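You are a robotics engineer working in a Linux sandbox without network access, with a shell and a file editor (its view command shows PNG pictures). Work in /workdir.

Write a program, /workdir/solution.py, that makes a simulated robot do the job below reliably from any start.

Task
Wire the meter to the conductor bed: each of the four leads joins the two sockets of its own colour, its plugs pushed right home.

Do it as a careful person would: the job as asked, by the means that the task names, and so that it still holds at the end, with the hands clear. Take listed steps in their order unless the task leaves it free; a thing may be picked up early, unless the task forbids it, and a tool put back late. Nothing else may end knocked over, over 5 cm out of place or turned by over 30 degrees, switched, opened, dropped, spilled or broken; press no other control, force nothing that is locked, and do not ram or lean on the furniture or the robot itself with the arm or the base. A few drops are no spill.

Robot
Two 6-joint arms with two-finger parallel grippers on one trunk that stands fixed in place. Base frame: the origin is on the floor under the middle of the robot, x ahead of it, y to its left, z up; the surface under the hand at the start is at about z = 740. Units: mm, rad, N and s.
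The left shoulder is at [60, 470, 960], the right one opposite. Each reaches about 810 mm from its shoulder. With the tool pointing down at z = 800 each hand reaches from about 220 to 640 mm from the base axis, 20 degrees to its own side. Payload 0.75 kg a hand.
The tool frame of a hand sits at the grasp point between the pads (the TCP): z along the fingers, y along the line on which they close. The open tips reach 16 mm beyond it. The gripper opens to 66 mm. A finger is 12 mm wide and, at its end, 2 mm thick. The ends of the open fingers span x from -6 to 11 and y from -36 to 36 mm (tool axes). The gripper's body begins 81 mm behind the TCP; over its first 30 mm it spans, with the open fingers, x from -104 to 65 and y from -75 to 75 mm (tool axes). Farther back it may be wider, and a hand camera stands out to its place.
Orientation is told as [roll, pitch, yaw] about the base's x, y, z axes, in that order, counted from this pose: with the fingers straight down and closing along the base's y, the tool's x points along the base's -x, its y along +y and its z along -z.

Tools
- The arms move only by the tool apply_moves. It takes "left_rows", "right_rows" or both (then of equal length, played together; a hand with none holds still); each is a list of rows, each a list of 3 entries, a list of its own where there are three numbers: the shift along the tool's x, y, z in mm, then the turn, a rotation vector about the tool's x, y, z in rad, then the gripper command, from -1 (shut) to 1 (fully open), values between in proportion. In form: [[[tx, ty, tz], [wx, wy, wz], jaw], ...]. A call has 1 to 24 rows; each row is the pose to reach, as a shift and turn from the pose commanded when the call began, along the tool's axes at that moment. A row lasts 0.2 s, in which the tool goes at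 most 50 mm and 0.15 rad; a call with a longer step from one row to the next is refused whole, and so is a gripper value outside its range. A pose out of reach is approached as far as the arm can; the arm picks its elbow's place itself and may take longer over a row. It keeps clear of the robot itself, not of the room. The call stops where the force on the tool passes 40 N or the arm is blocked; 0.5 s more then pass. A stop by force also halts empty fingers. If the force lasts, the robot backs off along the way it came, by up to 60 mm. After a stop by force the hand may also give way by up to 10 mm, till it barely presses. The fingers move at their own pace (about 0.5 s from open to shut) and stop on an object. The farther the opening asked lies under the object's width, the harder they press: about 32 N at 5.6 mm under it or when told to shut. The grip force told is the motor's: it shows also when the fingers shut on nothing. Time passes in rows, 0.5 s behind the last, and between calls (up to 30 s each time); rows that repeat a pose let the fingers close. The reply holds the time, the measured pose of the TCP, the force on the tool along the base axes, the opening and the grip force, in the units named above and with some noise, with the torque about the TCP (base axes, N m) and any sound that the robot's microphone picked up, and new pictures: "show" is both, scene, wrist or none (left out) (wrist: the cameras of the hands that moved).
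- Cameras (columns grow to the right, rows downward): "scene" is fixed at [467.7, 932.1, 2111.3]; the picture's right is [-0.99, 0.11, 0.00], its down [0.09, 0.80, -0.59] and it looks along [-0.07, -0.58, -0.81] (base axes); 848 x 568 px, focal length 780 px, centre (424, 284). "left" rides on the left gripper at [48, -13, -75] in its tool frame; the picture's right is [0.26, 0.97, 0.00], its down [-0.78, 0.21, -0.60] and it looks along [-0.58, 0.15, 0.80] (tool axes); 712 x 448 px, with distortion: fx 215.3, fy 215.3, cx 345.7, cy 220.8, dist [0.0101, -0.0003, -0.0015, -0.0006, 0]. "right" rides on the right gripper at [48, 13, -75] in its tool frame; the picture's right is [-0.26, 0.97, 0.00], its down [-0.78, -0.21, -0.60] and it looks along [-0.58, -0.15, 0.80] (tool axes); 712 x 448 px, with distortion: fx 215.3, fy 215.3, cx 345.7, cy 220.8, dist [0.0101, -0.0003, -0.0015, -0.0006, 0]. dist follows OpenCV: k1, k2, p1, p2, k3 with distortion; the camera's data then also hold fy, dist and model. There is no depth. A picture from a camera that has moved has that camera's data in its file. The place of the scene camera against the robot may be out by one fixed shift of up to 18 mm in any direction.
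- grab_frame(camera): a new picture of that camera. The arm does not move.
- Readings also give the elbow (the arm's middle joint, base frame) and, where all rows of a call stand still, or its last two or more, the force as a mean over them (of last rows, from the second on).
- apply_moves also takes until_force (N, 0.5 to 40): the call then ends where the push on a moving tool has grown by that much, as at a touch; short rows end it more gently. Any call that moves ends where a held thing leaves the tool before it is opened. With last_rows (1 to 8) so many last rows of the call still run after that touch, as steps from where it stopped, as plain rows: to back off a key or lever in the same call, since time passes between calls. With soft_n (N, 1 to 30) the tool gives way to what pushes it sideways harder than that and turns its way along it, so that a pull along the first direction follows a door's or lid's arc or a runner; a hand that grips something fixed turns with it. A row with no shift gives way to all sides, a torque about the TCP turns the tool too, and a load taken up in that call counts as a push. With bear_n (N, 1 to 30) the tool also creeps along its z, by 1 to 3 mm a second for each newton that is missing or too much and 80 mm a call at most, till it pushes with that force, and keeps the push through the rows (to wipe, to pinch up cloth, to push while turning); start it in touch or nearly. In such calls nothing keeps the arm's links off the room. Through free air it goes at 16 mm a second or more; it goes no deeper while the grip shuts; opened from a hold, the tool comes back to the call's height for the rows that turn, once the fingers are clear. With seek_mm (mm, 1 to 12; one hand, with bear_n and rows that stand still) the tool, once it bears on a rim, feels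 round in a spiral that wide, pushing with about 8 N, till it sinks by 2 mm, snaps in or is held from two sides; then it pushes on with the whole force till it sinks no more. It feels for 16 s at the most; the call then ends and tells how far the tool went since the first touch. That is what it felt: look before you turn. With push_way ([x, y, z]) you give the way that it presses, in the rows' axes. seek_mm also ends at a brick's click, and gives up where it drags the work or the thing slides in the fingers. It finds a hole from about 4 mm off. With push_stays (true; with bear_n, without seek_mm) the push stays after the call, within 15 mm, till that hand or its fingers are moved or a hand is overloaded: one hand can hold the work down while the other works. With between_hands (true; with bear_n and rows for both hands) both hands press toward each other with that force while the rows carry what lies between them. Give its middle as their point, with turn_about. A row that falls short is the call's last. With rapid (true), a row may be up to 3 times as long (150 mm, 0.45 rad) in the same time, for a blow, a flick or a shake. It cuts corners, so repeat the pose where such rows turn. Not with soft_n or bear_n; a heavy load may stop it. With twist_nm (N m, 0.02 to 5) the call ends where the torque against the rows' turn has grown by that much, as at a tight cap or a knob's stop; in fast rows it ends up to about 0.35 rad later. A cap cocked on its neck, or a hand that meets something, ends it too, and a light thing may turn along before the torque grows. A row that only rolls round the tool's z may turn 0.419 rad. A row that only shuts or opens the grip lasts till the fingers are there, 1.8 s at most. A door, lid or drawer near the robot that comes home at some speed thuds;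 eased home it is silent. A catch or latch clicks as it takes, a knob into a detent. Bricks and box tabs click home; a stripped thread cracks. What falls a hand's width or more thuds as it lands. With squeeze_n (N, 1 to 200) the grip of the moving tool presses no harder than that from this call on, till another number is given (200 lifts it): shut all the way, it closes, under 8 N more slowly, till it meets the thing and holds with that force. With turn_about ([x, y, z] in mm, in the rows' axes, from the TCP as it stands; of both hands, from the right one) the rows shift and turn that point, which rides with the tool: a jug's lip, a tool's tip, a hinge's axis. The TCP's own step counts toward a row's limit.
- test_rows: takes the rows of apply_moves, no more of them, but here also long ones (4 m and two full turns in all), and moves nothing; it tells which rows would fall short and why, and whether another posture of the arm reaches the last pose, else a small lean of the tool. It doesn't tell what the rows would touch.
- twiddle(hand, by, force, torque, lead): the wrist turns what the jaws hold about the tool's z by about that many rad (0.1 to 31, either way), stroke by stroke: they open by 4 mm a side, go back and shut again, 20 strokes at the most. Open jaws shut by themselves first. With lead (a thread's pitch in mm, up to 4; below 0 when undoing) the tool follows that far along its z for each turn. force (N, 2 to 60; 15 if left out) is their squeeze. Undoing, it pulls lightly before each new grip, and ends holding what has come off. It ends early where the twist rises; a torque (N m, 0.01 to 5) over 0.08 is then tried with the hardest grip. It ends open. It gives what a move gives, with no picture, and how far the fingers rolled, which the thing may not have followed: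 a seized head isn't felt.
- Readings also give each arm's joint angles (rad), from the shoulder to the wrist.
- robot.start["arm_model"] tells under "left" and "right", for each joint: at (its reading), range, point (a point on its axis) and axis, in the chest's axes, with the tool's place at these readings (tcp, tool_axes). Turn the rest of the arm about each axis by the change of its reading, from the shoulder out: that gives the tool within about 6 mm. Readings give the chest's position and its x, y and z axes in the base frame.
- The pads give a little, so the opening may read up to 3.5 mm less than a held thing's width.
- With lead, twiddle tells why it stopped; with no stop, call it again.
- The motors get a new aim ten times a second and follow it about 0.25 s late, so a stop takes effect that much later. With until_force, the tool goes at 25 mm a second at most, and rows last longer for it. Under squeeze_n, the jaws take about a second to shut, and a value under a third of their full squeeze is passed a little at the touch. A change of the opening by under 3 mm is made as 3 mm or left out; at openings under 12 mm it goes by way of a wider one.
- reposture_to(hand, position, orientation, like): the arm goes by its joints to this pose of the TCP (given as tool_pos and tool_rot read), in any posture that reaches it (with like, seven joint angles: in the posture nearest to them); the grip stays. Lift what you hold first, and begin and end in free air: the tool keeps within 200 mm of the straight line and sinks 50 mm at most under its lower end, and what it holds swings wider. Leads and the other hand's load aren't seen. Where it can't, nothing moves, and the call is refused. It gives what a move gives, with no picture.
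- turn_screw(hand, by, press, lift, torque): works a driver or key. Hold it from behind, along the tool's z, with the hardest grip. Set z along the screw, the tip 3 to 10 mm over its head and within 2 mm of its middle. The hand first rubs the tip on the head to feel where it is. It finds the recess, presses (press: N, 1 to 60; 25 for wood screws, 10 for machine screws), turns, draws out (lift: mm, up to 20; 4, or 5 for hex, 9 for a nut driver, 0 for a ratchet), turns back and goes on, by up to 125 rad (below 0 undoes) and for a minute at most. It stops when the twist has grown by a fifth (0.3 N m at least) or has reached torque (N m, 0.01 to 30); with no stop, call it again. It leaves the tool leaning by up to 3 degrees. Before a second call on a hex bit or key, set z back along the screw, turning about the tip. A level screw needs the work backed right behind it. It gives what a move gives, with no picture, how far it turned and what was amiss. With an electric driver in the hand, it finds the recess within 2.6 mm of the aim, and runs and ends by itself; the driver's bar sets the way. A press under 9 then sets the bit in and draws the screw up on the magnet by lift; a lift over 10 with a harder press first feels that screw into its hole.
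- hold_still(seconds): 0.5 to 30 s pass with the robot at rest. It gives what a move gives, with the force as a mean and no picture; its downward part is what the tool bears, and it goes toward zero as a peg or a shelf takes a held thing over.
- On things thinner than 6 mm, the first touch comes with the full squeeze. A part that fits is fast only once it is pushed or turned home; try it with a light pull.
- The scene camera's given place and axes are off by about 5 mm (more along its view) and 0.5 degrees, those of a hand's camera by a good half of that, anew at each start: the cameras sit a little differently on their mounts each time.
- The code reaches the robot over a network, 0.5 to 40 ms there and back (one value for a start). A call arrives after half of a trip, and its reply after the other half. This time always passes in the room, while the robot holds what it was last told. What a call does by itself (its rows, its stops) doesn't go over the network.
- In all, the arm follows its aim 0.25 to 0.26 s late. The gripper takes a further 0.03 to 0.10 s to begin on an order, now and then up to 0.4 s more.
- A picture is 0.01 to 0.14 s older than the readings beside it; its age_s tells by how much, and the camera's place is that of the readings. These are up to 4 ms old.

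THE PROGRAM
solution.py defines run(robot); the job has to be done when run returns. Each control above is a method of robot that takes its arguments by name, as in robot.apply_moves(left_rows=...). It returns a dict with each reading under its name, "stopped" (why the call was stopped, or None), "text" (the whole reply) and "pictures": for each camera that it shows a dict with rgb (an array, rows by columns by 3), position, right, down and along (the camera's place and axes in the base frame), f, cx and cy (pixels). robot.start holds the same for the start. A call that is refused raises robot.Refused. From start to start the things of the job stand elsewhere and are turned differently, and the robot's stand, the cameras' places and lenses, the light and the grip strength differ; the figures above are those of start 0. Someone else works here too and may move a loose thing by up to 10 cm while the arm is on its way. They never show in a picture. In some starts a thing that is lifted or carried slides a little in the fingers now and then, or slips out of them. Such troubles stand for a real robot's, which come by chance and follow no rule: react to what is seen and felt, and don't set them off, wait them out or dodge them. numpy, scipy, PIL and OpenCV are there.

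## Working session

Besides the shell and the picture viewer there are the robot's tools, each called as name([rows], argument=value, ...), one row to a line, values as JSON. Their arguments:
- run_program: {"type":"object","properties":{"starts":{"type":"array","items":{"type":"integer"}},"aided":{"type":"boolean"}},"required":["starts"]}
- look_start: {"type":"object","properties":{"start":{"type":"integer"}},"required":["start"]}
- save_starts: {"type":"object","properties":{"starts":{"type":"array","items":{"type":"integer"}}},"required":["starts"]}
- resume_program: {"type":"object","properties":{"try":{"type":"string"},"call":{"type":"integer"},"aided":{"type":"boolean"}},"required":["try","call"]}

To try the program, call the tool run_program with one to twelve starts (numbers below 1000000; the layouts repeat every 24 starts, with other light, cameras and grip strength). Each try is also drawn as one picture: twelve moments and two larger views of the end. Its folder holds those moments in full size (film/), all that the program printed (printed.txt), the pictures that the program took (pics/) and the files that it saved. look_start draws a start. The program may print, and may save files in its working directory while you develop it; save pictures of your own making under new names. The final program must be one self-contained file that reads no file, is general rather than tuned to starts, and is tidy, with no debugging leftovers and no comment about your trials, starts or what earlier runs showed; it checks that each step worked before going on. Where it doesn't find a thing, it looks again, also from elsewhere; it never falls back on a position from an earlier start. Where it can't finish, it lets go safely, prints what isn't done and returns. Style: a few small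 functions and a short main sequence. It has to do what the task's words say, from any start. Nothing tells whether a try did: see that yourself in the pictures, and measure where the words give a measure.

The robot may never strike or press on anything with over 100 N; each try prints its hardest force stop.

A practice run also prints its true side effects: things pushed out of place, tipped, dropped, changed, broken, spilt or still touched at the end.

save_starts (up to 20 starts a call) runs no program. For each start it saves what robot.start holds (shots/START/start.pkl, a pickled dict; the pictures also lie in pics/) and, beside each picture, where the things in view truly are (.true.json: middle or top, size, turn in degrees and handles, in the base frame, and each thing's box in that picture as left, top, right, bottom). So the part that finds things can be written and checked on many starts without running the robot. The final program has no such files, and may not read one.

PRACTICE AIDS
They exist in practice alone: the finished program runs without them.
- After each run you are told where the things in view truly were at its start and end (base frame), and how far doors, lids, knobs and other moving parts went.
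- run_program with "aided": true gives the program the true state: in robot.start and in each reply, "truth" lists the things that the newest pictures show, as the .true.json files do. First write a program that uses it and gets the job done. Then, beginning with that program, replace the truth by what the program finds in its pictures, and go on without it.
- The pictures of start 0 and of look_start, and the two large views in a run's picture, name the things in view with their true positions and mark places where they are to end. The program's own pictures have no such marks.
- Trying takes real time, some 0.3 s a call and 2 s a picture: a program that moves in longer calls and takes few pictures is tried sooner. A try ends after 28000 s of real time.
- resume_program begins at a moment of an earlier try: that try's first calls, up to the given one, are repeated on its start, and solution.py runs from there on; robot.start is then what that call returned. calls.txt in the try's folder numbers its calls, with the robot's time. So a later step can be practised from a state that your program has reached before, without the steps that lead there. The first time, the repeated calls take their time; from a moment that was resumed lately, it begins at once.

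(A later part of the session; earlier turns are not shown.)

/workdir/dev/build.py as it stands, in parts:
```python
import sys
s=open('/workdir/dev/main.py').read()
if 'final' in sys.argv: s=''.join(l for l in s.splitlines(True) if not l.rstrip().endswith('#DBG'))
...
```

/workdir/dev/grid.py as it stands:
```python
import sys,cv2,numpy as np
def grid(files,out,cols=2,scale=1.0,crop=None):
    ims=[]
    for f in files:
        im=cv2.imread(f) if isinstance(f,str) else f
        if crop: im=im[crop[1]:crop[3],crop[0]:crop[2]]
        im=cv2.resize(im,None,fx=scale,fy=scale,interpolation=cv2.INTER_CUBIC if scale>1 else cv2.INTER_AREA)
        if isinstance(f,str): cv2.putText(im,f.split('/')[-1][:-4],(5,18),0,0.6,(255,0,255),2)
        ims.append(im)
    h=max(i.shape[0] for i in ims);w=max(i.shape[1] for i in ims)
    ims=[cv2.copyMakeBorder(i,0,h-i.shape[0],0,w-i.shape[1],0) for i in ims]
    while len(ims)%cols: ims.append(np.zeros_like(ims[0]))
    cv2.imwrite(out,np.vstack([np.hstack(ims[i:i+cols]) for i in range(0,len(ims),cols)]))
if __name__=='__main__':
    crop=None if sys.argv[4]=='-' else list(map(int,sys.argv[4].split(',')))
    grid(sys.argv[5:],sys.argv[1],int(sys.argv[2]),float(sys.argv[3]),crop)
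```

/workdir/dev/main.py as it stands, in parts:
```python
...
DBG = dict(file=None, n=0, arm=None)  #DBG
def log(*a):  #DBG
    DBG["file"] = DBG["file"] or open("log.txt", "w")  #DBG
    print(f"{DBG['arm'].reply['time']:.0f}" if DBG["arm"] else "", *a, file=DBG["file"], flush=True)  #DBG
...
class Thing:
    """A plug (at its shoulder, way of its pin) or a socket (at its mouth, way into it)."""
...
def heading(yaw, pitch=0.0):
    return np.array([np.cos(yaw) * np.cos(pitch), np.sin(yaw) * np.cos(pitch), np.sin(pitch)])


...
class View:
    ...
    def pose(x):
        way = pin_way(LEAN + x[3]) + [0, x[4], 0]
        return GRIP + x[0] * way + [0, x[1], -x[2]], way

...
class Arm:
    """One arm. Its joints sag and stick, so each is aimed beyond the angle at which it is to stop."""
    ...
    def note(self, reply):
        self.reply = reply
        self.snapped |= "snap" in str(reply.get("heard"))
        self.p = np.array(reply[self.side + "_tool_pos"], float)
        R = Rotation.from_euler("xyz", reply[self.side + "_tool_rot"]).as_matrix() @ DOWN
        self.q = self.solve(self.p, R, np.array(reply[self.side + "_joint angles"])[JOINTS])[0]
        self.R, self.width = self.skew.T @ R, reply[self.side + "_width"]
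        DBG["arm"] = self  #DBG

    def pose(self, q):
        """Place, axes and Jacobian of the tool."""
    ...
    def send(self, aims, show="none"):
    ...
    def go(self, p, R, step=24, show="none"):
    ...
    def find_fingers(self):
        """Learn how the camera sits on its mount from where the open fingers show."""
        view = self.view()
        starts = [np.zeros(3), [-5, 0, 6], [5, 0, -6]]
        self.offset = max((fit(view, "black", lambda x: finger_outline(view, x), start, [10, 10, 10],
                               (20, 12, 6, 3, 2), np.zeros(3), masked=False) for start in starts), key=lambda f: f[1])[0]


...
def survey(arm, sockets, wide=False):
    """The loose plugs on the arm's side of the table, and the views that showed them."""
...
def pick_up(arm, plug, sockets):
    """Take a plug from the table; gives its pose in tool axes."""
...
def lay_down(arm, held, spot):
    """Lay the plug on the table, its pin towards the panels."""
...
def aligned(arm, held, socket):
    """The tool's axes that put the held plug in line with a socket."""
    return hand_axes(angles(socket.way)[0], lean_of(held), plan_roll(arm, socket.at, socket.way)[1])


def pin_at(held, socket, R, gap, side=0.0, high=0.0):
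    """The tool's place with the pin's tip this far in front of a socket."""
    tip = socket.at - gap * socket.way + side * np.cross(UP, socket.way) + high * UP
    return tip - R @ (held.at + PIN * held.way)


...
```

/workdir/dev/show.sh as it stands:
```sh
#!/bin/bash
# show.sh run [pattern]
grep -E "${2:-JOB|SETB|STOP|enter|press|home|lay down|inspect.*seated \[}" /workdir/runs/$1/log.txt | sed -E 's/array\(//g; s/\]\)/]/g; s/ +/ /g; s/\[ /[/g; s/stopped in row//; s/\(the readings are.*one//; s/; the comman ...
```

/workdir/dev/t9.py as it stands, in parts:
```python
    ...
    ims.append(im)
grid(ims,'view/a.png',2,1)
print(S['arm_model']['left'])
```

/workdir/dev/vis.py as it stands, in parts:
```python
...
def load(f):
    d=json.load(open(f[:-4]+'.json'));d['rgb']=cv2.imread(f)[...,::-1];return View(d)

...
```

run_program(starts=[0,19,2,3], aided=true)

```text
start 0: the program ran to its end; ended at 968 s after 452 calls; force stops 0; side effects: none; picture: runs/021_start0/film.png
truly, at the start (base frame, mm): blue meter lead middle [406.0, 169.0, 743.0]; blue banana plug middle [389.0, 11.0, 746.0], turned 97.0 degrees; blue banana plug middle [443.0, 14.0, 746.0], turned 143.0 degrees; red meter lead middle [227.0, 230.0, 743.0]; red banana plug middle [222.0, 70.0, 746.0], turned 69.0 degrees; red banana plug middle [276.0, 78.0, 746.0], turned 88.0 degrees; black meter lead middle [337.0, -324.0, 744.0]; black banana plug middle [412.0, -182.0, 746.0], turned 54.0 degrees; black banana plug middle [453.0, -215.0, 746.0], turned -171.0 degrees; yellow meter lead middle [335.0, -230.0, 744.0]; yellow banana plug middle [249.0, -94.0, 746.0], turned -153.0 degrees; yellow banana plug middle [300.0, -77.0, 746.0], turned -158.0 degrees
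truly, at the end (base frame, mm): blue meter lead middle [384.0, -116.0, 765.0]; blue banana plug middle [516.0, -230.0, 782.0], turned 111.0 degrees; blue banana plug middle [517.0, -25.0, 782.0], turned 90.0 degrees; red meter lead middle [375.0, 204.0, 758.0]; red banana plug middle [517.0, 75.0, 782.0], turned 82.0 degrees; red banana plug middle [517.0, 330.0, 782.0], turned -92.0 degrees; black meter lead middle [370.0, -241.0, 750.0]; black banana plug middle [521.0, -129.0, 746.0], turned -89.0 degrees; black banana plug middle [517.0, -330.0, 782.0], turned 90.0 degrees; yellow meter lead middle [270.0, -9.0, 721.0]; yellow banana plug middle [517.0, 25.0, 782.0], turned -90.0 degrees
Not done: the black lead has only 0 of its 2 plugs pushed home.
Not done: the yellow lead has only 1 of its 2 plugs pushed home.

start 19: the program ran to its end; ended at 920 s after 445 calls; force stops 0; side effects: none; picture: runs/021_start19/film.png
truly, at the start (base frame, mm): blue meter lead middle [363.0, 361.0, 743.0]; blue banana plug middle [291.0, 215.0, 746.0], turned -109.0 degrees; blue banana plug middle [361.0, 202.0, 746.0], turned -7.0 degrees; red meter lead middle [288.0, 295.0, 743.0]; red banana plug middle [266.0, 138.0, 746.0], turned 25.0 degrees; red banana plug middle [320.0, 139.0, 746.0], turned 162.0 degrees; black meter lead middle [446.0, -228.0, 743.0]; black banana plug middle [387.0, -95.0, 746.0], turned 1.0 degrees; black banana plug middle [432.0, -66.0, 746.0], turned -115.0 degrees; yellow meter lead middle [331.0, -109.0, 743.0]; yellow banana plug middle [242.0, 16.0, 746.0], turned -24.0 degrees; yellow banana plug middle [286.0, 47.0, 746.0], turned -22.0 degrees
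truly, at the end (base frame, mm): blue meter lead middle [352.0, 39.0, 765.0]; blue banana plug middle [467.0, -130.0, 782.0], turned -107.0 degrees; blue banana plug middle [467.0, 75.0, 782.0], turned -172.0 degrees; red meter lead middle [325.0, 299.0, 758.0]; red banana plug middle [467.0, 175.0, 782.0], turned -134.0 degrees; red banana plug middle [467.0, 430.0, 782.0], turned -90.0 degrees; black meter lead middle [387.0, -249.0, 749.0]; black banana plug middle [467.0, -230.0, 782.0], turned 86.0 degrees; black banana plug middle [434.0, -68.0, 746.0], turned -160.0 degrees; yellow meter lead middle [269.0, 205.0, 750.0]; yellow banana plug middle [467.0, 330.0, 782.0], turned -90.0 degrees
Not done: the black lead has only 0 of its 2 plugs pushed home.
Not done: the yellow lead has only 1 of its 2 plugs pushed home.

start 2: the program ran to its end; ended at 772 s after 409 calls; force stops 2, the hardest at 40 N; side effects: none; picture: runs/021_start2/film.png
truly, at the start (base frame, mm): blue meter lead middle [362.0, 174.0, 743.0]; blue banana plug middle [391.0, 20.0, 746.0], turned 3.0 degrees; blue banana plug middle [444.0, 35.0, 746.0], turned 110.0 degrees; red meter lead middle [310.0, 139.0, 743.0]; red banana plug middle [230.0, 1.0, 746.0], turned -19.0 degrees; red banana plug middle [280.0, -16.0, 746.0], turned -13.0 degrees; black meter lead middle [419.0, -278.0, 743.0]; black banana plug middle [360.0, -130.0, 746.0], turned -33.0 degrees; black banana plug middle [412.0, -119.0, 746.0], turned -121.0 degrees; yellow meter lead middle [303.0, -247.0, 743.0]; yellow banana plug middle [244.0, -99.0, 746.0], turned -52.0 degrees; yellow banana plug middle [297.0, -88.0, 746.0], turned -18.0 degrees
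truly, at the end (base frame, mm): blue meter lead middle [385.0, -91.0, 761.0]; blue banana plug middle [517.0, -230.0, 782.0], turned -97.0 degrees; blue banana plug middle [517.0, -25.0, 782.0], turned 91.0 degrees; red meter lead middle [464.0, 226.0, 771.0]; red banana plug middle [517.0, 330.0, 782.0], turned -83.0 degrees; red banana plug middle [517.0, 75.0, 782.0], turned -91.0 degrees; black meter lead middle [375.0, -203.0, 760.0]; black banana plug middle [517.0, -75.0, 782.0], turned -89.0 degrees; black banana plug middle [517.0, -330.0, 782.0], turned 90.0 degrees; yellow meter lead middle [373.0, 103.0, 759.0]; yellow banana plug middle [517.0, 230.0, 782.0], turned 90.0 degrees; yellow banana plug middle [517.0, 25.0, 782.0], turned -90.0 degrees
Not done: the black lead has only 1 of its 2 plugs pushed home.

start 3: the program ran to its end; ended at 932 s after 432 calls; force stops 1, the hardest at 40 N; side effects: none; picture: runs/021_start3/film.png
truly, at the start (base frame, mm): blue meter lead middle [401.0, 284.0, 743.0]; blue banana plug middle [460.0, 128.0, 746.0], turned 86.0 degrees; blue banana plug middle [502.0, 172.0, 746.0], turned 45.0 degrees; red meter lead middle [387.0, 348.0, 744.0]; red banana plug middle [393.0, 189.0, 746.0], turned -78.0 degrees; red banana plug middle [432.0, 197.0, 746.0], turned -162.0 degrees; black meter lead middle [361.0, -154.0, 743.0]; black banana plug middle [369.0, 9.0, 746.0], turned -69.0 degrees; black banana plug middle [418.0, -15.0, 746.0], turned -169.0 degrees; yellow meter lead middle [278.0, -336.0, 743.0]; yellow banana plug middle [271.0, -177.0, 746.0], turned -71.0 degrees; yellow banana plug middle [324.0, -184.0, 746.0], turned 179.0 degrees
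truly, at the end (base frame, mm): blue meter lead middle [378.0, 71.0, 749.0]; blue banana plug middle [517.0, -25.0, 782.0], turned 93.0 degrees; blue banana plug middle [533.0, 185.0, 746.0], turned -74.0 degrees; red meter lead middle [375.0, 204.0, 758.0]; red banana plug middle [517.0, 75.0, 782.0], turned -85.0 degrees; red banana plug middle [517.0, 330.0, 782.0], turned -93.0 degrees; black meter lead middle [457.0, -254.0, 759.0]; black banana plug middle [517.0, -330.0, 782.0], turned 88.0 degrees; black banana plug middle [517.0, -75.0, 782.0], turned -108.0 degrees; yellow meter lead middle [373.0, -109.0, 753.0]; yellow banana plug middle [166.0, -149.0, 724.0], turned -170.0 degrees; yellow banana plug middle [517.0, 25.0, 782.0], turned -90.0 degrees
Not done: the blue lead has only 1 of its 2 plugs pushed home.
Not done: the black lead has only 1 of its 2 plugs pushed home.
Not done: the yellow lead has only 1 of its 2 plugs pushed home.
```

```bash
cd /workdir; for s in 0 19; do echo == $s; dev/show.sh 021_start$s "JOB|SETB|STOP|home|lay down|inspect.*black.*seated \[|survey" 210 | head -70; done
```

```text
== 0
41 survey left [('blue', [450., 3.], -86, [1. , 0.93, 0. ]), ('blue', [396., 1.], -87, [1. , 0.91, 0. ]), ('black', [468., -224.], 56, [0.81, 0.88, 0. ]), ('black', [424., -189.], 61, [0.85, 0.87, 0. ]), ('blue
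50 survey right [('black', [420., -164.], 54, [0.81, 0.94, 0. ]), ('black', [461., -197.], 50, [0.81, 0.9 , 0. ]), ('blue', [450., 21.], -87, [0.81, 0.94, 0. ]), ('blue', [397., 19.], -88, [0.81, 0.92, 0. ]), (
50 JOB right black [460.56 -197.27 746.2 ] -> [521.05 -316.46 785.34]
94 home True ([517.0, -330.0, 782.0], 91, 97.0)
98 inspect right black [521.81 -318.44 785.66] seated [521.63 -318.18 785.8 -0. 0.01 2.75 0.96 0.82] ring None ([517.0, -330.0, 782.0], 91, 97.0)
103 survey right [('black', [420., -173.], 43, [0.81, 0.95, 0. ]), ('blue', [459., 20.], -89, [0.81, 0.97, 0. ]), ('blue', [403., 18.], -89, [0.8 , 0.87, 0. ]), ('blue', [407., 18.], -89, [0.81, 0.94, 0. ]), ('
103 JOB left blue [450.23 3.47 746.2 ] -> [523.65 -25.07 785.24]
145 home True ([517.0, -25.0, 782.0], 90, 89.0)
154 survey left [('blue', [419., -60.], -32, [1. , 0.67, 0. ]), ('black', [417., -196.], 50, [0.85, 0.88, 0. ]), ('blue', [421., -62.], -30, [1. , 0.99, 0. ]), ('red', [228., 61.], -82, [1. , 0.99, 0. ]), ('red
154 JOB right blue [419.06 -60.38 746.2 ] -> [523.02 -216.67 786.16]
198 home True ([517.0, -230.0, 782.0], 90, -125.0)
207 survey right [('black', [418., -172.], 44, [0.72, 0.89, 1. ]), ('red', [290., 88.], -84, [0.81, 0.94, 0. ]), ('yellow', [255., -72.], 109, [1. , 0.9 , 0.26]), ('yellow', [306., -55.], 109, [0.98, 0.84, 0.06
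207 JOB right black [416.92 -196.31 746.2 ] -> [519.37 -61.08 787.07]
230 STOP  8 (right hand): the arm was blocked [480.5 -108.8 795.4]
230 SETBACK the move was stopped
240 survey right [('red', [290., 88.], -84, [0.81, 0.92, 0. ]), ('yellow', [255., -72.], 110, [1. , 0.92, 0. ]), ('yellow', [285., -70.], 104, [1. , 0.92, 0. ])]
240 JOB right yellow [285. -69.92 746.2 ] -> [525.41 24.89 784.2 ]
285 home True ([517.0, 25.0, 782.0], 91, -92.0)
294 survey right [('red', [295., 87.], -84, [0.81, 0.92, 0. ])]
294 JOB left red [295.18 87.26 746.2 ] -> [523.54 329.96 784.13]
354 home True ([517.0, 330.0, 782.0], 90, -91.0)
363 survey left [('black', [536., -135.], 17, [0.94, 0.91, 0. ]), ('red', [227., 62.], -89, [1. , 0.9, 0. ])]
363 JOB right black [536.12 -135.12 746.2 ] -> [519.37 -61.08 787.07]
371 SETBACK there is no room for the hand at the plug
379 survey right []
379 JOB left red [226.9 61.75 746.2 ] -> [524.29 75.05 784.39]
418 home True ([517.0, 75.0, 782.0], 90, 82.0)
426 survey left [('black', [533., -134.], 18, [0.96, 0.88, 0. ]), ('black', [536., -135.], 18, [1. , 0.94, 0. ])]
426 JOB right black [532.69 -133.97 746.2 ] -> [519.37 -61.08 787.07]
433 SETBACK there is no room for the hand at the plug
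442 survey right []
457 survey left [('black', [532., -131.], 17, [1. , 0.91, 0. ]), ('black', [535., -137.], 17, [1. , 0.92, 0. ]), ('black', [535., -137.], 17, [1. , 0.67, 0. ]), ('yellow', [522., -3.], -179, [0.55, 0.66, 0.38])
473 survey right [('black', [535., -130.], -160, [0.68, 0.78, 0.32])]
473 JOB left yellow [522.4 -3.08 746.2 ] -> [523.74 229.43 784.43]
488 SETBACK the plug is not where it was seen
503 survey left [('black', [533., -134.], 17, [0.94, 0.92, 0. ]), ('black', [536., -135.], 18, [1. , 0.93, 0. ])]
503 JOB right black [532.7 -134.08 746.2 ] -> [519.37 -61.08 787.07]
514 SETBACK there is no room for the hand at the plug
523 survey right []
538 survey left [('black', [532., -131.], 17, [1. , 0.89, 0. ]), ('black', [535., -137.], 17, [1. , 0.92, 0. ]), ('yellow', [523., -3.], 179, [0.57, 0.67, 0.45])]
554 survey right []
554 JOB left yellow [522.63 -2.99 746.2 ] -> [523.74 229.43 784.43]
568 SETBACK the plug is not where it was seen
583 survey left [('black', [533., -134.], 18, [0.98, 0.92, 0. ]), ('black', [536., -135.], 18, [1. , 0.93, 0. ])]
596 survey left [('black', [532., -131.], 17, [1. , 0.92, 0. ]), ('black', [535., -137.], 18, [1. , 0.88, 0. ]), ('yellow', [527., -3.], 180, [0.57, 0.7 , 0.19])]
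612 survey right [('black', [531., -130.], -163, [0.6 , 0.78, 0.26])]
612 JOB right yellow [526.65 -3.27 746.2 ] -> None
625 SETBACK the plug is not where it was seen
639 survey right []
654 survey left [('black', [532., -131.], 17, [1. , 0.91, 0. ]), ('black', [535., -137.], 17, [1. , 0.93, 0. ]), ('black', [535., -137.], 16, [1. , 0.66, 0. ])]
670 survey right [('black', [534., -130.], -161, [0.7 , 0.76, 0.26])]
675 inspect right black [524.39 -318.19 785.83] seated [522.38 -318.61 785.96 -0.02 0.01 3.15 0.94 0.82] ring None ([517.0, -330.0, 782.0], 91, 94.0)
680 inspect right black [519.37 -61.08 787.07] seated [498.43 -58.46 825.01 -0.06 0. -2.58 0.27 0.53] ring ([520.93, -62.86, 789.42], [1. , -0.02, 0.03], [1. , 1. , -0.15]) 
702 survey left [('black', [533., -134.], 18, [0.96, 0.93, 0. ]), ('black', [536., -134.], 18, [1. , 0.94, 0. ])]
710 survey right []
710 JOB right black [532.95 -133.64 746.2 ] -> [519.54 -62.1 787.4 ]
714 SETBACK there is no room for the hand at the plug
723 survey right []
738 survey left [('black', [532., -131.], 18, [1. , 0.91, 0. ]), ('black', [535., -136.], 18, [1. , 0.94, 0. ]), ('yellow', [521., -2.], -180, [0.53, 0.69, 0.58])]
755 survey right [('black', [539., -122.], 19, [0.96, 0.75, 0. ]), ('black', [519., -130.], -157, [0.72, 0.77, 0.32])]
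755 JOB right black [531.9 -130.65 746.2 ] -> [519.54 -62.1 787.4 ]
761 SETBACK there is no room for the hand at the plug
769 survey right [('black', [505., -126.], -162, [0.74, 0.65, 0. ])]
769 JOB left yellow [521.03 -2.06 746.2 ] -> [524.11 229.65 783.71]
784 SETBACK the plug is not where it was seen
798 survey left [('black', [533., -134.], 18, [1. , 0.93, 0. ]), ('black', [536., -134.], 18, [0.94, 0.92, 0. ])]
798 JOB right black [533.22 -133.75 746.2 ] -> [519.54 -62.1 787.4 ]
806 SETBACK there is no room for the hand at the plug
815 survey right []
830 survey left [('black', [532., -130.], 17, [1. , 0.91, 0. ]), ('black', [536., -137.], 18, [1. , 0.94, 0. ]), ('black', [536., -137.], 18, [1. , 0.65, 0. ])]
== 19
41 survey left [('black', [440., -78.], 122, [0.81, 0.98, 0. ]), ('black', [393., -106.], 121, [0.76, 0.71, 0. ]), ('blue', [364., 188.], -101, [0.81, 0.99, 0. ]), ('black', [446., -81.], 125, [0.81, 0.99, 0. ]
50 survey right [('black', [437., -45.], 122, [1. , 0.97, 0. ]), ('black', [390., -74.], 122, [1. , 0.97, 0. ]), ('blue', [381., 241.], -104, [0.77, 1. , 0. ]), ('red', [333., 161.], -91, [0.81, 1. , 0. ]), ('r
50 JOB left blue [363.81 188. 746.2 ] -> [471.27 71.5 787.02]
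102 home True ([467.0, 75.0, 782.0], 90, -148.0)
111 survey left [('black', [444., -78.], 123, [0.85, 1. , 0. ]), ('black', [392., -100.], 123, [0.85, 0.84, 0. ]), ('red', [327., 124.], -90, [0.93, 0.65, 0. ]), ('black', [451., -82.], 126, [0.81, 0.98, 0. ]),
111 JOB left red [326.6 123.9 746.2] -> [468.99 428.35 782.37]
150 home True ([467.0, 430.0, 782.0], 90, -89.0)
160 survey left [('black', [437., -79.], 122, [0.83, 0.96, 0. ]), ('black', [483., 451.], 84, [0.62, 0.67, 0.06]), ('black', [441., -82.], 125, [0.79, 0.99, 0. ]), ('black', [395., -112.], 123, [0.81, 0.98, 0. 
160 JOB right black [390.05 -74.49 746.2 ] -> [466.63 -222.41 785.32]
207 home True ([467.0, -230.0, 782.0], 90, -179.0)
211 inspect right black [467.25 -223.74 785.07] seated [463.43 -221.2 790.26 -0.01 0.02 13.64 0.55 0.75] ring None ([467.0, -230.0, 782.0], 90, -179.0)
212 inspect right black [467.25 -223.74 785.07] seated [466.54 -219.69 785.84 0.01 0.02 15.06 0.65 0.78] ring None ([467.0, -230.0, 782.0], 90, -179.0)
217 survey right [('black', [431., -45.], 100, [1. , 0.92, 0. ]), ('yellow', [278., 72.], 124, [1. , 0.98, 0. ]), ('yellow', [233., 39.], 125, [1. , 0.9, 0. ])]
217 JOB right black [431.08 -45.27 746.2 ] -> [471.34 22.12 786.93]
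236 SETBACK the place is out of reach
247 survey right [('black', [431., -45.], 100, [1. , 0.91, 0. ]), ('black', [481., -524.], 139, [0.51, 0.66, 0. ]), ('yellow', [278., 73.], 124, [1. , 0.97, 0. ]), ('yellow', [232., 39.], 125, [1. , 0.88, 0. ])
247 JOB left red [272.53 130.28 746.2 ] -> [471.4 173.1 785.7]
288 SETBACK the plug has fallen out
297 survey left [('black', [439., -80.], 102, [0.83, 0.98, 0. ]), ('blue', [458., 63.], 179, [0.51, 0.65, 0. ]), ('red', [488., 180.], 0, [1. , 0.78, 0.58]), ('black', [440., -79.], 106, [0.89, 0.97, 0. ]), ('b
297 JOB left yellow [277.61 72.6 746.2 ] -> [469.47 326.93 782.76]
323 SETBACK the plug has shifted in the fingers
338 survey left [('black', [435., -80.], 102, [0.83, 0.97, 0. ]), ('red', [485., 179.], -1, [0.98, 0.79, 0.38]), ('yellow', [406., 46.], 45, [1. , 0.96, 0. ]), ('black', [437., -78.], 103, [0.89, 0.97, 0. ]), (
338 JOB left yellow [406.11 45.89 746.2 ] -> [468.11 329.3 781.75]
380 home True ([467.0, 330.0, 782.0], 90, -91.0)
392 survey left [('black', [433., -80.], 102, [0.87, 0.96, 0. ]), ('black', [472., 447.], 83, [0.77, 0.65, 0.51]), ('red', [482., 178.], -1, [0.98, 0.78, 0.38]), ('black', [433., -76.], 104, [0.89, 0.95, 0. ]),
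392 JOB left red [482.31 178.36 746.2 ] -> [470.03 173.96 785.2 ]
401 SETBACK the plug is not where it was seen
409 survey left [('black', [433., -79.], 102, [0.87, 0.97, 0. ]), ('black', [473., 448.], 85, [0.79, 0.68, 0.45]), ('red', [483., 179.], 0, [0.98, 0.82, 0.45]), ('black', [432., -76.], 105, [0.89, 0.97, 0. ]), 
409 JOB left black [473.11 447.57 746.2 ] -> [471.34 22.12 786.93]
419 SETBACK the plug is not where it was seen
429 survey left [('black', [433., -79.], 102, [0.83, 0.97, 0. ]), ('black', [473., 340.], 83, [0.83, 0.66, 1. ]), ('black', [473., 449.], 83, [0.74, 0.66, 0.77]), ('red', [483., 179.], -1, [1. , 0.79, 0.45]), (
429 JOB left black [473.49 340.11 746.2 ] -> [471.34 22.12 786.93]
439 SETBACK the plug is not where it was seen
449 survey left [('black', [431., -71.], 100, [0.81, 0.99, 0. ]), ('black', [474., 447.], 83, [0.62, 0.66, 0.58]), ('red', [483., 179.], -1, [0.98, 0.8 , 0.26]), ('black', [433., -77.], 105, [0.91, 0.96, 0. ]),
449 JOB right black [430.97 -71.01 746.2 ] -> [471.34 22.12 786.93]
464 SETBACK the plug is not where it was seen
475 survey right [('black', [431., -45.], 100, [1. , 0.92, 0. ]), ('black', [489., -530.], -46, [0.54, 0.65, 0. ]), ('red', [476., 253.], -177, [0.6 , 0.66, 0.32])]
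475 JOB right black [489.12 -530.17 746.2 ] -> [471.34 22.12 786.93]
488 SETBACK the plug is not where it was seen
499 survey right [('black', [431., -45.], 100, [1. , 0.94, 0. ])]
499 JOB left red [482.87 178.66 746.2 ] -> [470.03 173.96 785.2 ]
508 SETBACK the plug is not where it was seen
517 survey left [('black', [431., -71.], 100, [0.81, 0.97, 0. ]), ('black', [473., 448.], 83, [0.79, 0.71, 0.51]), ('black', [440., -112.], -67, [0.51, 0.66, 0.13]), ('black', [472., 338.], 83, [0.66, 0.65, 1. 
517 JOB right black [440.46 -111.66 746.2 ] -> [471.34 22.12 786.93]
538 SETBACK the plug is not where it was seen
549 survey right [('black', [431., -45.], 100, [1. , 0.81, 0. ]), ('blue', [489., 129.], -179, [0.55, 0.69, 0.9 ])]
549 JOB left blue [225.27 297.45 746.2 ] -> None
569 lay down [290. 30. 746.2]
585 survey left [('black', [431., -72.], 100, [0.81, 0.97, 0. ]), ('black', [473., 447.], 84, [0.72, 0.65, 0.58]), ('red', [482., 179.], -1, [0.98, 0.86, 0.26]), ('black', [432., -76.], 105, [0.91, 0.97, 0. ]),
585 JOB right blue [317.17 -5.77 746.2 ] -> [468.3 -122.04 785.59]
631 home True ([467.0, -130.0, 782.0], 90, -107.0)
640 survey right [('black', [442., -46.], 98, [1. , 0.97, 0. ])]
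640 JOB left black [472.61 446.93 746.2 ] -> [471.34 22.12 786.93]
650 SETBACK the plug is not where it was seen
661 survey left [('black', [433., -79.], 102, [0.77, 0.97, 0. ]), ('black', [474., 448.], 82, [0.64, 0.69, 0.38]), ('black', [481., -170.], -83, [0.62, 0.69, 0.26]), ('black', [474., 339.], 82, [0.68, 0.67, 0.5
661 JOB right black [480.82 -169.76 746.2 ] -> [471.34 22.12 786.93]
677 SETBACK the plug is not where it was seen
686 survey right [('black', [442., -46.], 98, [1. , 0.89, 0. ]), ('black', [490., -532.], -44, [0.56, 0.65, 0. ])]
686 JOB right black [489.58 -531.58 746.2 ] -> [471.34 22.12 786.93]
696 SETBACK the plug is not where it was seen
707 survey right [('black', [442., -46.], 98, [1. , 0.98, 0. ])]
707 JOB right black [442.25 -46.33 746.2 ] -> [471.34 22.12 786.93]
716 SETBACK there is no room for the hand at the plug
728 survey right [('black', [442., -47.], 98, [1. , 0.97, 0. ])]
728 JOB left red [482.77 179.16 746.2 ] -> [470.03 173.96 785.2 ]
736 SETBACK the plug is not where it was seen
745 survey left [('black', [431., -72.], 100, [0.81, 0.98, 0. ]), ('black', [473., 338.], 86, [0.64, 0.68, 0.45]), ('black', [480., -171.], -83, [0.72, 0.68, 0.32]), ('black', [474., 447.], 84, [0.68, 0.67, 0.8
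745 JOB right black [480.33 -170.81 746.2 ] -> [471.34 22.12 786.93]
760 SETBACK the plug is not where it was seen
769 survey right [('black', [442., -46.], 98, [1. , 0.97, 0. ])]
```

View /workdir/runs/021_start0/film.png

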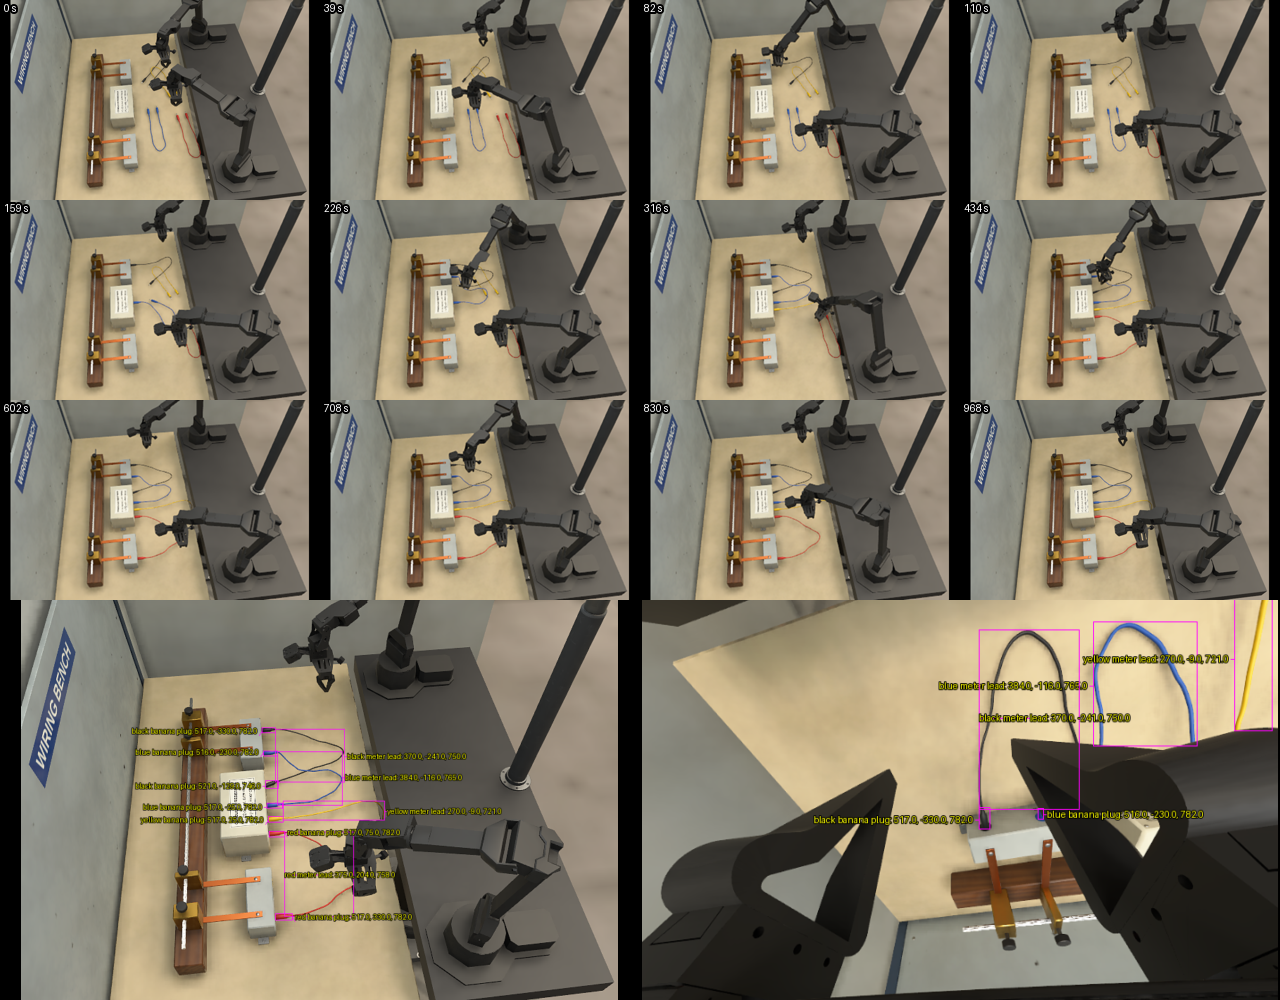

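```bash
cd /workdir && cat > dev/pics.py <<'E'
# pics.py run t0 t1 [cols scale] : pictures taken between two sim times
import sys,json,glob
sys.path.insert(0,'dev')
from grid import grid
import cv2
run,t0,t1=sys.argv[1],float(sys.argv[2]),float(sys.argv[3])
ims=[]
for f in sorted(glob.glob(f'runs/{run}/pics/*.json'),key=lambda f:int(f.split('/')[-1].split('_')[0])):
    if 'true' in f: continue
    d=json.load(open(f));t=d.get('time_s',d.get('time'))
    if t is None: print(d);break
    if t0<=t<=t1:
        im=cv2.imread(f[:-5]+'.png');im=cv2.rotate(im,cv2.ROTATE_180) if 'scene' not in f else im
        cv2.putText(im,f"{f.split('/')[-1][:-5]} t={t:.0f}",(5,25),0,.9,(255,0,255),2);ims.append(im)
grid(ims,'view/a.png',int(sys.argv[4]) if len(sys.argv)>4 else 3,float(sys.argv[5]) if len(sys.argv)>5 else .7)
print(len(ims))
E
python3 dev/pics.py 021_start0 205 296; head -5 runs/021_start0/calls.txt | cut -c1-200; ls runs/021_start0/pics | head
```

```text
{'position': [270.6, 141.1, 1108.2], 'right': [-0.2523, 0.9675, 0.0118], 'down': [0.7818, 0.1966, 0.5918], 'along': [0.5703, 0.1586, -0.806], 'f': 215.3, 'cx': 345.7, 'cy': 220.8, 'fy': 215.3, 'dist': [0.0101, -0.0003, -0.0015, -0.0006, 0], 'model': 'radial', 'age_s': 0.029}
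1 3.2 s apply_moves
2 5.5 s apply_moves
3 9.1 s apply_moves
4 11.0 s apply_moves
5 13.3 s apply_moves
000_left.json
000_left.png
000_right.json
000_right.png
000_scene.json
000_scene.png
002_left.json
002_left.png
004_left.json
004_left.pngTraceback (most recent call last):
  File "/workdir/dev/pics.py", line 15, in <module>
    grid(ims,'view/a.png',int(sys.argv[4]) if len(sys.argv)>4 else 3,float(sys.argv[5]) if len(sys.argv)>5 else .7)
    ~~~~^^^^^^^^^^^^^^^^^^^^^^^^^^^^^^^^^^^^^^^^^^^^^^^^^^^^^^^^^^^^^^^^^^^^^^^^^^^^^^^^^^^^^^^^^^^^^^^^^^^^^^^^^^^
  File "/workdir/dev/grid.py", line 10, in grid
    h=max(i.shape[0] for i in ims);w=max(i.shape[1] for i in ims)
ValueError: max() iterable argument is empty
```

```bash
cd /workdir && cat > dev/pics.py <<'E'
# pics.py run t0 t1 [cols scale] : pictures taken between two sim times (pics.txt if there, else approx)
import sys,json,glob,os
sys.path.insert(0,'dev')
from grid import grid
import cv2,numpy as np
run,t0,t1=sys.argv[1],float(sys.argv[2]),float(sys.argv[3])
fs=sorted([f for f in glob.glob(f'runs/{run}/pics/*.png') if '/000_' not in f],key=lambda f:int(f.split('/')[-1].split('_')[0]))
calls=[float(l.split()[1]) for l in open(f'runs/{run}/calls.txt')]
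n=np.array([int(f.split('/')[-1].split('_')[0]) for f in fs])
if os.path.exists(f'runs/{run}/pics.txt'): ts=[float(x) for x in open(f'runs/{run}/pics.txt').read().split()]
else: ts=np.interp(n*len(calls)/(n[-1]+2),np.arange(1,len(calls)+1),calls)
ims=[]
for f,t in zip(fs,ts):
    if t0<=t<=t1:
        im=cv2.imread(f);im=cv2.rotate(im,cv2.ROTATE_180) if 'scene' not in f else im
        cv2.putText(im,f"{f.split('/')[-1][:-4]} t={t:.0f}",(5,25),0,.9,(255,0,255),2);ims.append(im)
grid(ims,'view/a.png',int(sys.argv[4]) if len(sys.argv)>4 else 3,float(sys.argv[5]) if len(sys.argv)>5 else .7)
print(len(ims))
E
python3 dev/pics.py 021_start0 200 300 4 0.6; dev/show.sh 021_start0 "" 230 >/dev/null; awk '$1>=205 && $1<=296' runs/021_start0/log.txt | sed -E 's/array\(//g; s/\]\)/]/g; s/ +/ /g' | cut -c1-230
```

```text
17
207 survey right [('black', [ 418., -172.], 44, [0.72, 0.89, 1. ]), ('red', [290., 88.], -84, [0.81, 0.94, 0. ]), ('yellow', [255., -72.], 109, [1. , 0.9 , 0.26]), ('yellow', [306., -55.], 109, [0.98, 0.84, 0.06])]
207 JOB right black [ 416.92 -196.31 746.2 ] -> [519.37 -61.08 787.07]
212 again 60 [([ 414.42, -178.81, 724.79], 45, [0.53, 0.85, 0. ])] ([406.0, -191.0, 746.0], 90, 42.0)
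212 grip 17 [22. 10.] room 19
214 again 24 [([ 413.33, -182.81, 745.22], 43, [0.87, 0.82, 0.38])] ([409.0, -191.0, 746.0], 90, 115.0)
215 again 24 [([ 414.44, -182.93, 747.31], 42, [0.89, 1. , 0. ])] ([409.0, -191.0, 746.0], 90, 41.0)
218 down [ 0.51 -2.42 0.8 ] [-4.7, -6.0, 18.8]
220 shut [ 2.91 -2.72 -0.3 ] 11.7
222 held [17.53 -0.42 -1.99 0.02 -0.02 0.96 0.78] 11.7
228 sight 45 0 ring None None None tip-ring None [-0. -0.01 -0. ] ([509.0, -120.0, 774.0], 85, -53.0)
230 STOP stopped in row 8 (right hand): the arm was blocked; the commanded pose is now the measured one [ 480.5 -108.8 795.4]
230 SETBACK the move was stopped
240 survey right [('red', [290., 88.], -84, [0.81, 0.92, 0. ]), ('yellow', [255., -72.], 110, [1. , 0.92, 0. ]), ('yellow', [285., -70.], 104, [1. , 0.92, 0. ])]
240 JOB right yellow [285. -69.92 746.2 ] -> [525.41 24.89 784.2 ]
246 again 60 [([248.44, -79.56, 744.12], 110, [1. , 0.96, 0. ]), ([278.6 , -76.12, 743. ], 104, [1. , 0.91, 0. ])] ([279.0, -92.0, 746.0], 90, -161.0)
246 grip 0 [22. 0.] room 30
248 again 24 [([276.85, -77.76, 745.07], 104, [0.98, 0.87, 0. ])] ([279.0, -92.0, 746.0], 90, -161.0)
249 down [1.94 0.47 1.71] [-2.4, -5.7, 20.2]
251 shut [5.64 0.87 1.11] 11.4
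253 held [17.13 0.3 1.05 -0.04 0. 0.93 0.75] 11.4
260 sight 45 0 ring None None [ 0.48 0.36 -0.05] tip-ring None [-0. -0.01 -0. ] ([461.0, 16.0, 780.0], 91, -93.0)
261 sight 45 14 ring [519.97 35.02 787.03] [-0. 0. -0.02] [ 1. 0.79 -0.09] tip-ring [-39.31 3.55 -1.86] [-0. -0.01 -0. ] ([463.0, 27.0, 780.0], 91, -93.0)
261 held [17.02 -0.22 1. -0.05 -0. 0.96 0.84] 11.4
262 sight 20 0 ring [521.37 33.52 788. ] [-0. -0. 0.] [ 1. 0.83 -0.07] tip-ring [-21.61 2.07 1.42] [0. 0.02 0. ] ([481.0, 26.0, 785.0], 89, -84.0)
270 enter [ 0. -0.5] [-0.03 0.6 0.29] [ 1.98 -0.36 -0.86] [ 3.63 -1.24 -0.86] [ 8.15 -1.77 0.72] [-5.9, 9.3, 1.2] ([510.0, 24.0, 783.0], 87, -78.0)
271 press 22 0 [494.2 28.9 797.8] [-16.4, 0.6, 3.8] None ([511.0, 24.0, 783.0], 87, -79.0)
273 press 25 0 [494.5 29. 797.9] [-25.6, -10.0, 2.9] None ([511.0, 24.0, 783.0], 87, -79.0)
274 press 28 0 [495.4 29.6 797.7] [-31.0, -15.9, 2.5] None ([512.0, 25.0, 783.0], 87, -82.0)
280 press 22 4 [497.8 29.1 796.2] [-11.6, 4.0, 3.5] None ([513.0, 25.0, 782.0], 91, -92.0)
281 press 25 4 [501.6 28.9 796.6] [-12.2, 5.9, 3.8] snap ([517.0, 25.0, 782.0], 90, -90.0)
285 home True ([517.0, 25.0, 782.0], 91, -92.0)
290 inspect right yellow [521.36 33.54 787.96] seated [520.13 35.58 787.84 -0.01 0. 2.83 0.96 0.98] ring None ([517.0, 25.0, 782.0], 90, -90.0)
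294 survey right [('red', [295., 87.], -84, [0.81, 0.92, 0. ])]
294 JOB left red [295.18 87.26 746.2 ] -> [523.54 329.96 784.13]
```

View /workdir/view/a.png

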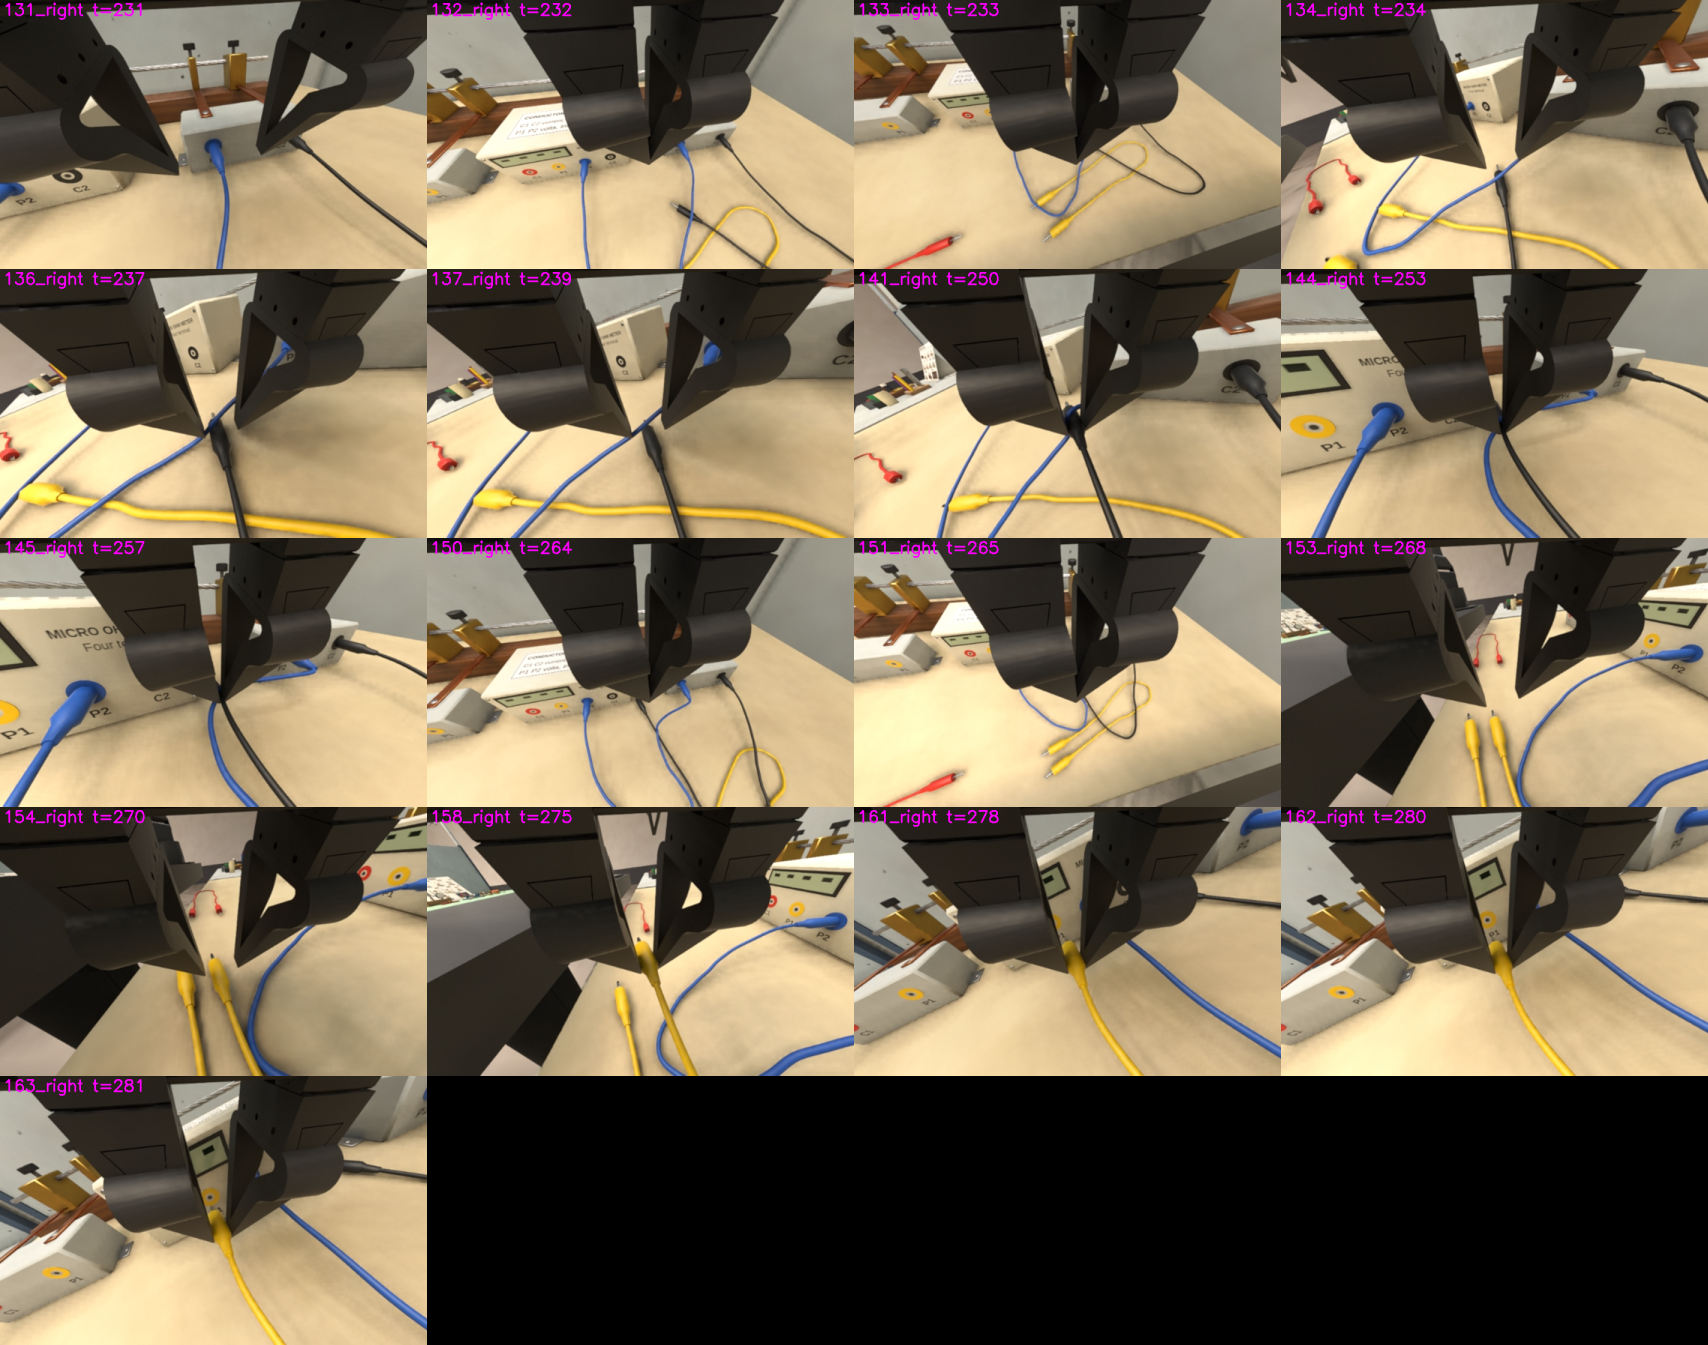

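```bash
cd /workdir && python3 - <<'E'
s=open('dev/main.py').read()
a='''        DBG["arm"] = self  #DBG
'''
b=a+'''        if reply is not self.robot.start:  #DBG
            open("pics.txt", "a").write(f"{reply['time']} " * len(reply["pictures"]))  #DBG
            open("truth.txt", "a").write(repr((reply["time"], self.side, self.p.tolist(), [(t["name"][:3], t["centre"], t.get("corners")) for t in reply.get("truth", [])])) + "\\n")  #DBG
'''
assert a in s
open('dev/main.py','w').write(s.replace(a,b))
E
cat > dev/e7.py <<'E'
def run(robot):
    import glob,os
    arms = left, right = Arm(robot, "left"), Arm(robot, "right")
    left.other, right.other = right, left
    for arm in arms: arm.find_fingers()
    pos=robot.start['pictures']['scene']['position']
    old=any(np.allclose(pos,pickle.load(open(f'/workdir/shots/{s}/start.pkl','rb'))['pictures']['scene']['position'],atol=.05) for s in (0,3,2,7))
    log(os.getcwd(),old)
    sockets=[Thing(c,np.array([525.,y,784]),heading(0)) for c,y in (('red',330),('yellow',230),('red',75),('yellow',25),('blue',-25),('black',-75),('blue',-230),('black',-330))]
    for arm,colour,socket in ((right,'yellow',sockets[3]),(left,'red',sockets[2])):
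        plugs=[p for p in survey(arm,sockets)[0] if p.colour==colour]
        plug=(max if old else min)(plugs,key=lambda p:p.at[0])
        held=pick_up(arm,plug,sockets)
        R=aligned(arm,held,socket)
        route=arm.route(arm.q,pin_at(held,socket,R,60,high=25),R,60,0.4)
        for q in route:
            arm.go(*arm.pose(q)[:2],show='scene')
        arm.go(pin_at(held,socket,R,8),R,10,show='scene')
        for k in range(3):
            arm.robot.hold_still(seconds=8);arm.send([arm.aim],'scene')
        arm.go(pin_at(held,socket,R,100),R,10)
        lay_down(arm,held,np.array([420,socket.at[1],746]))
E
cat dev/main.py dev/e7.py > solution.py
```

```text
(no output)
```

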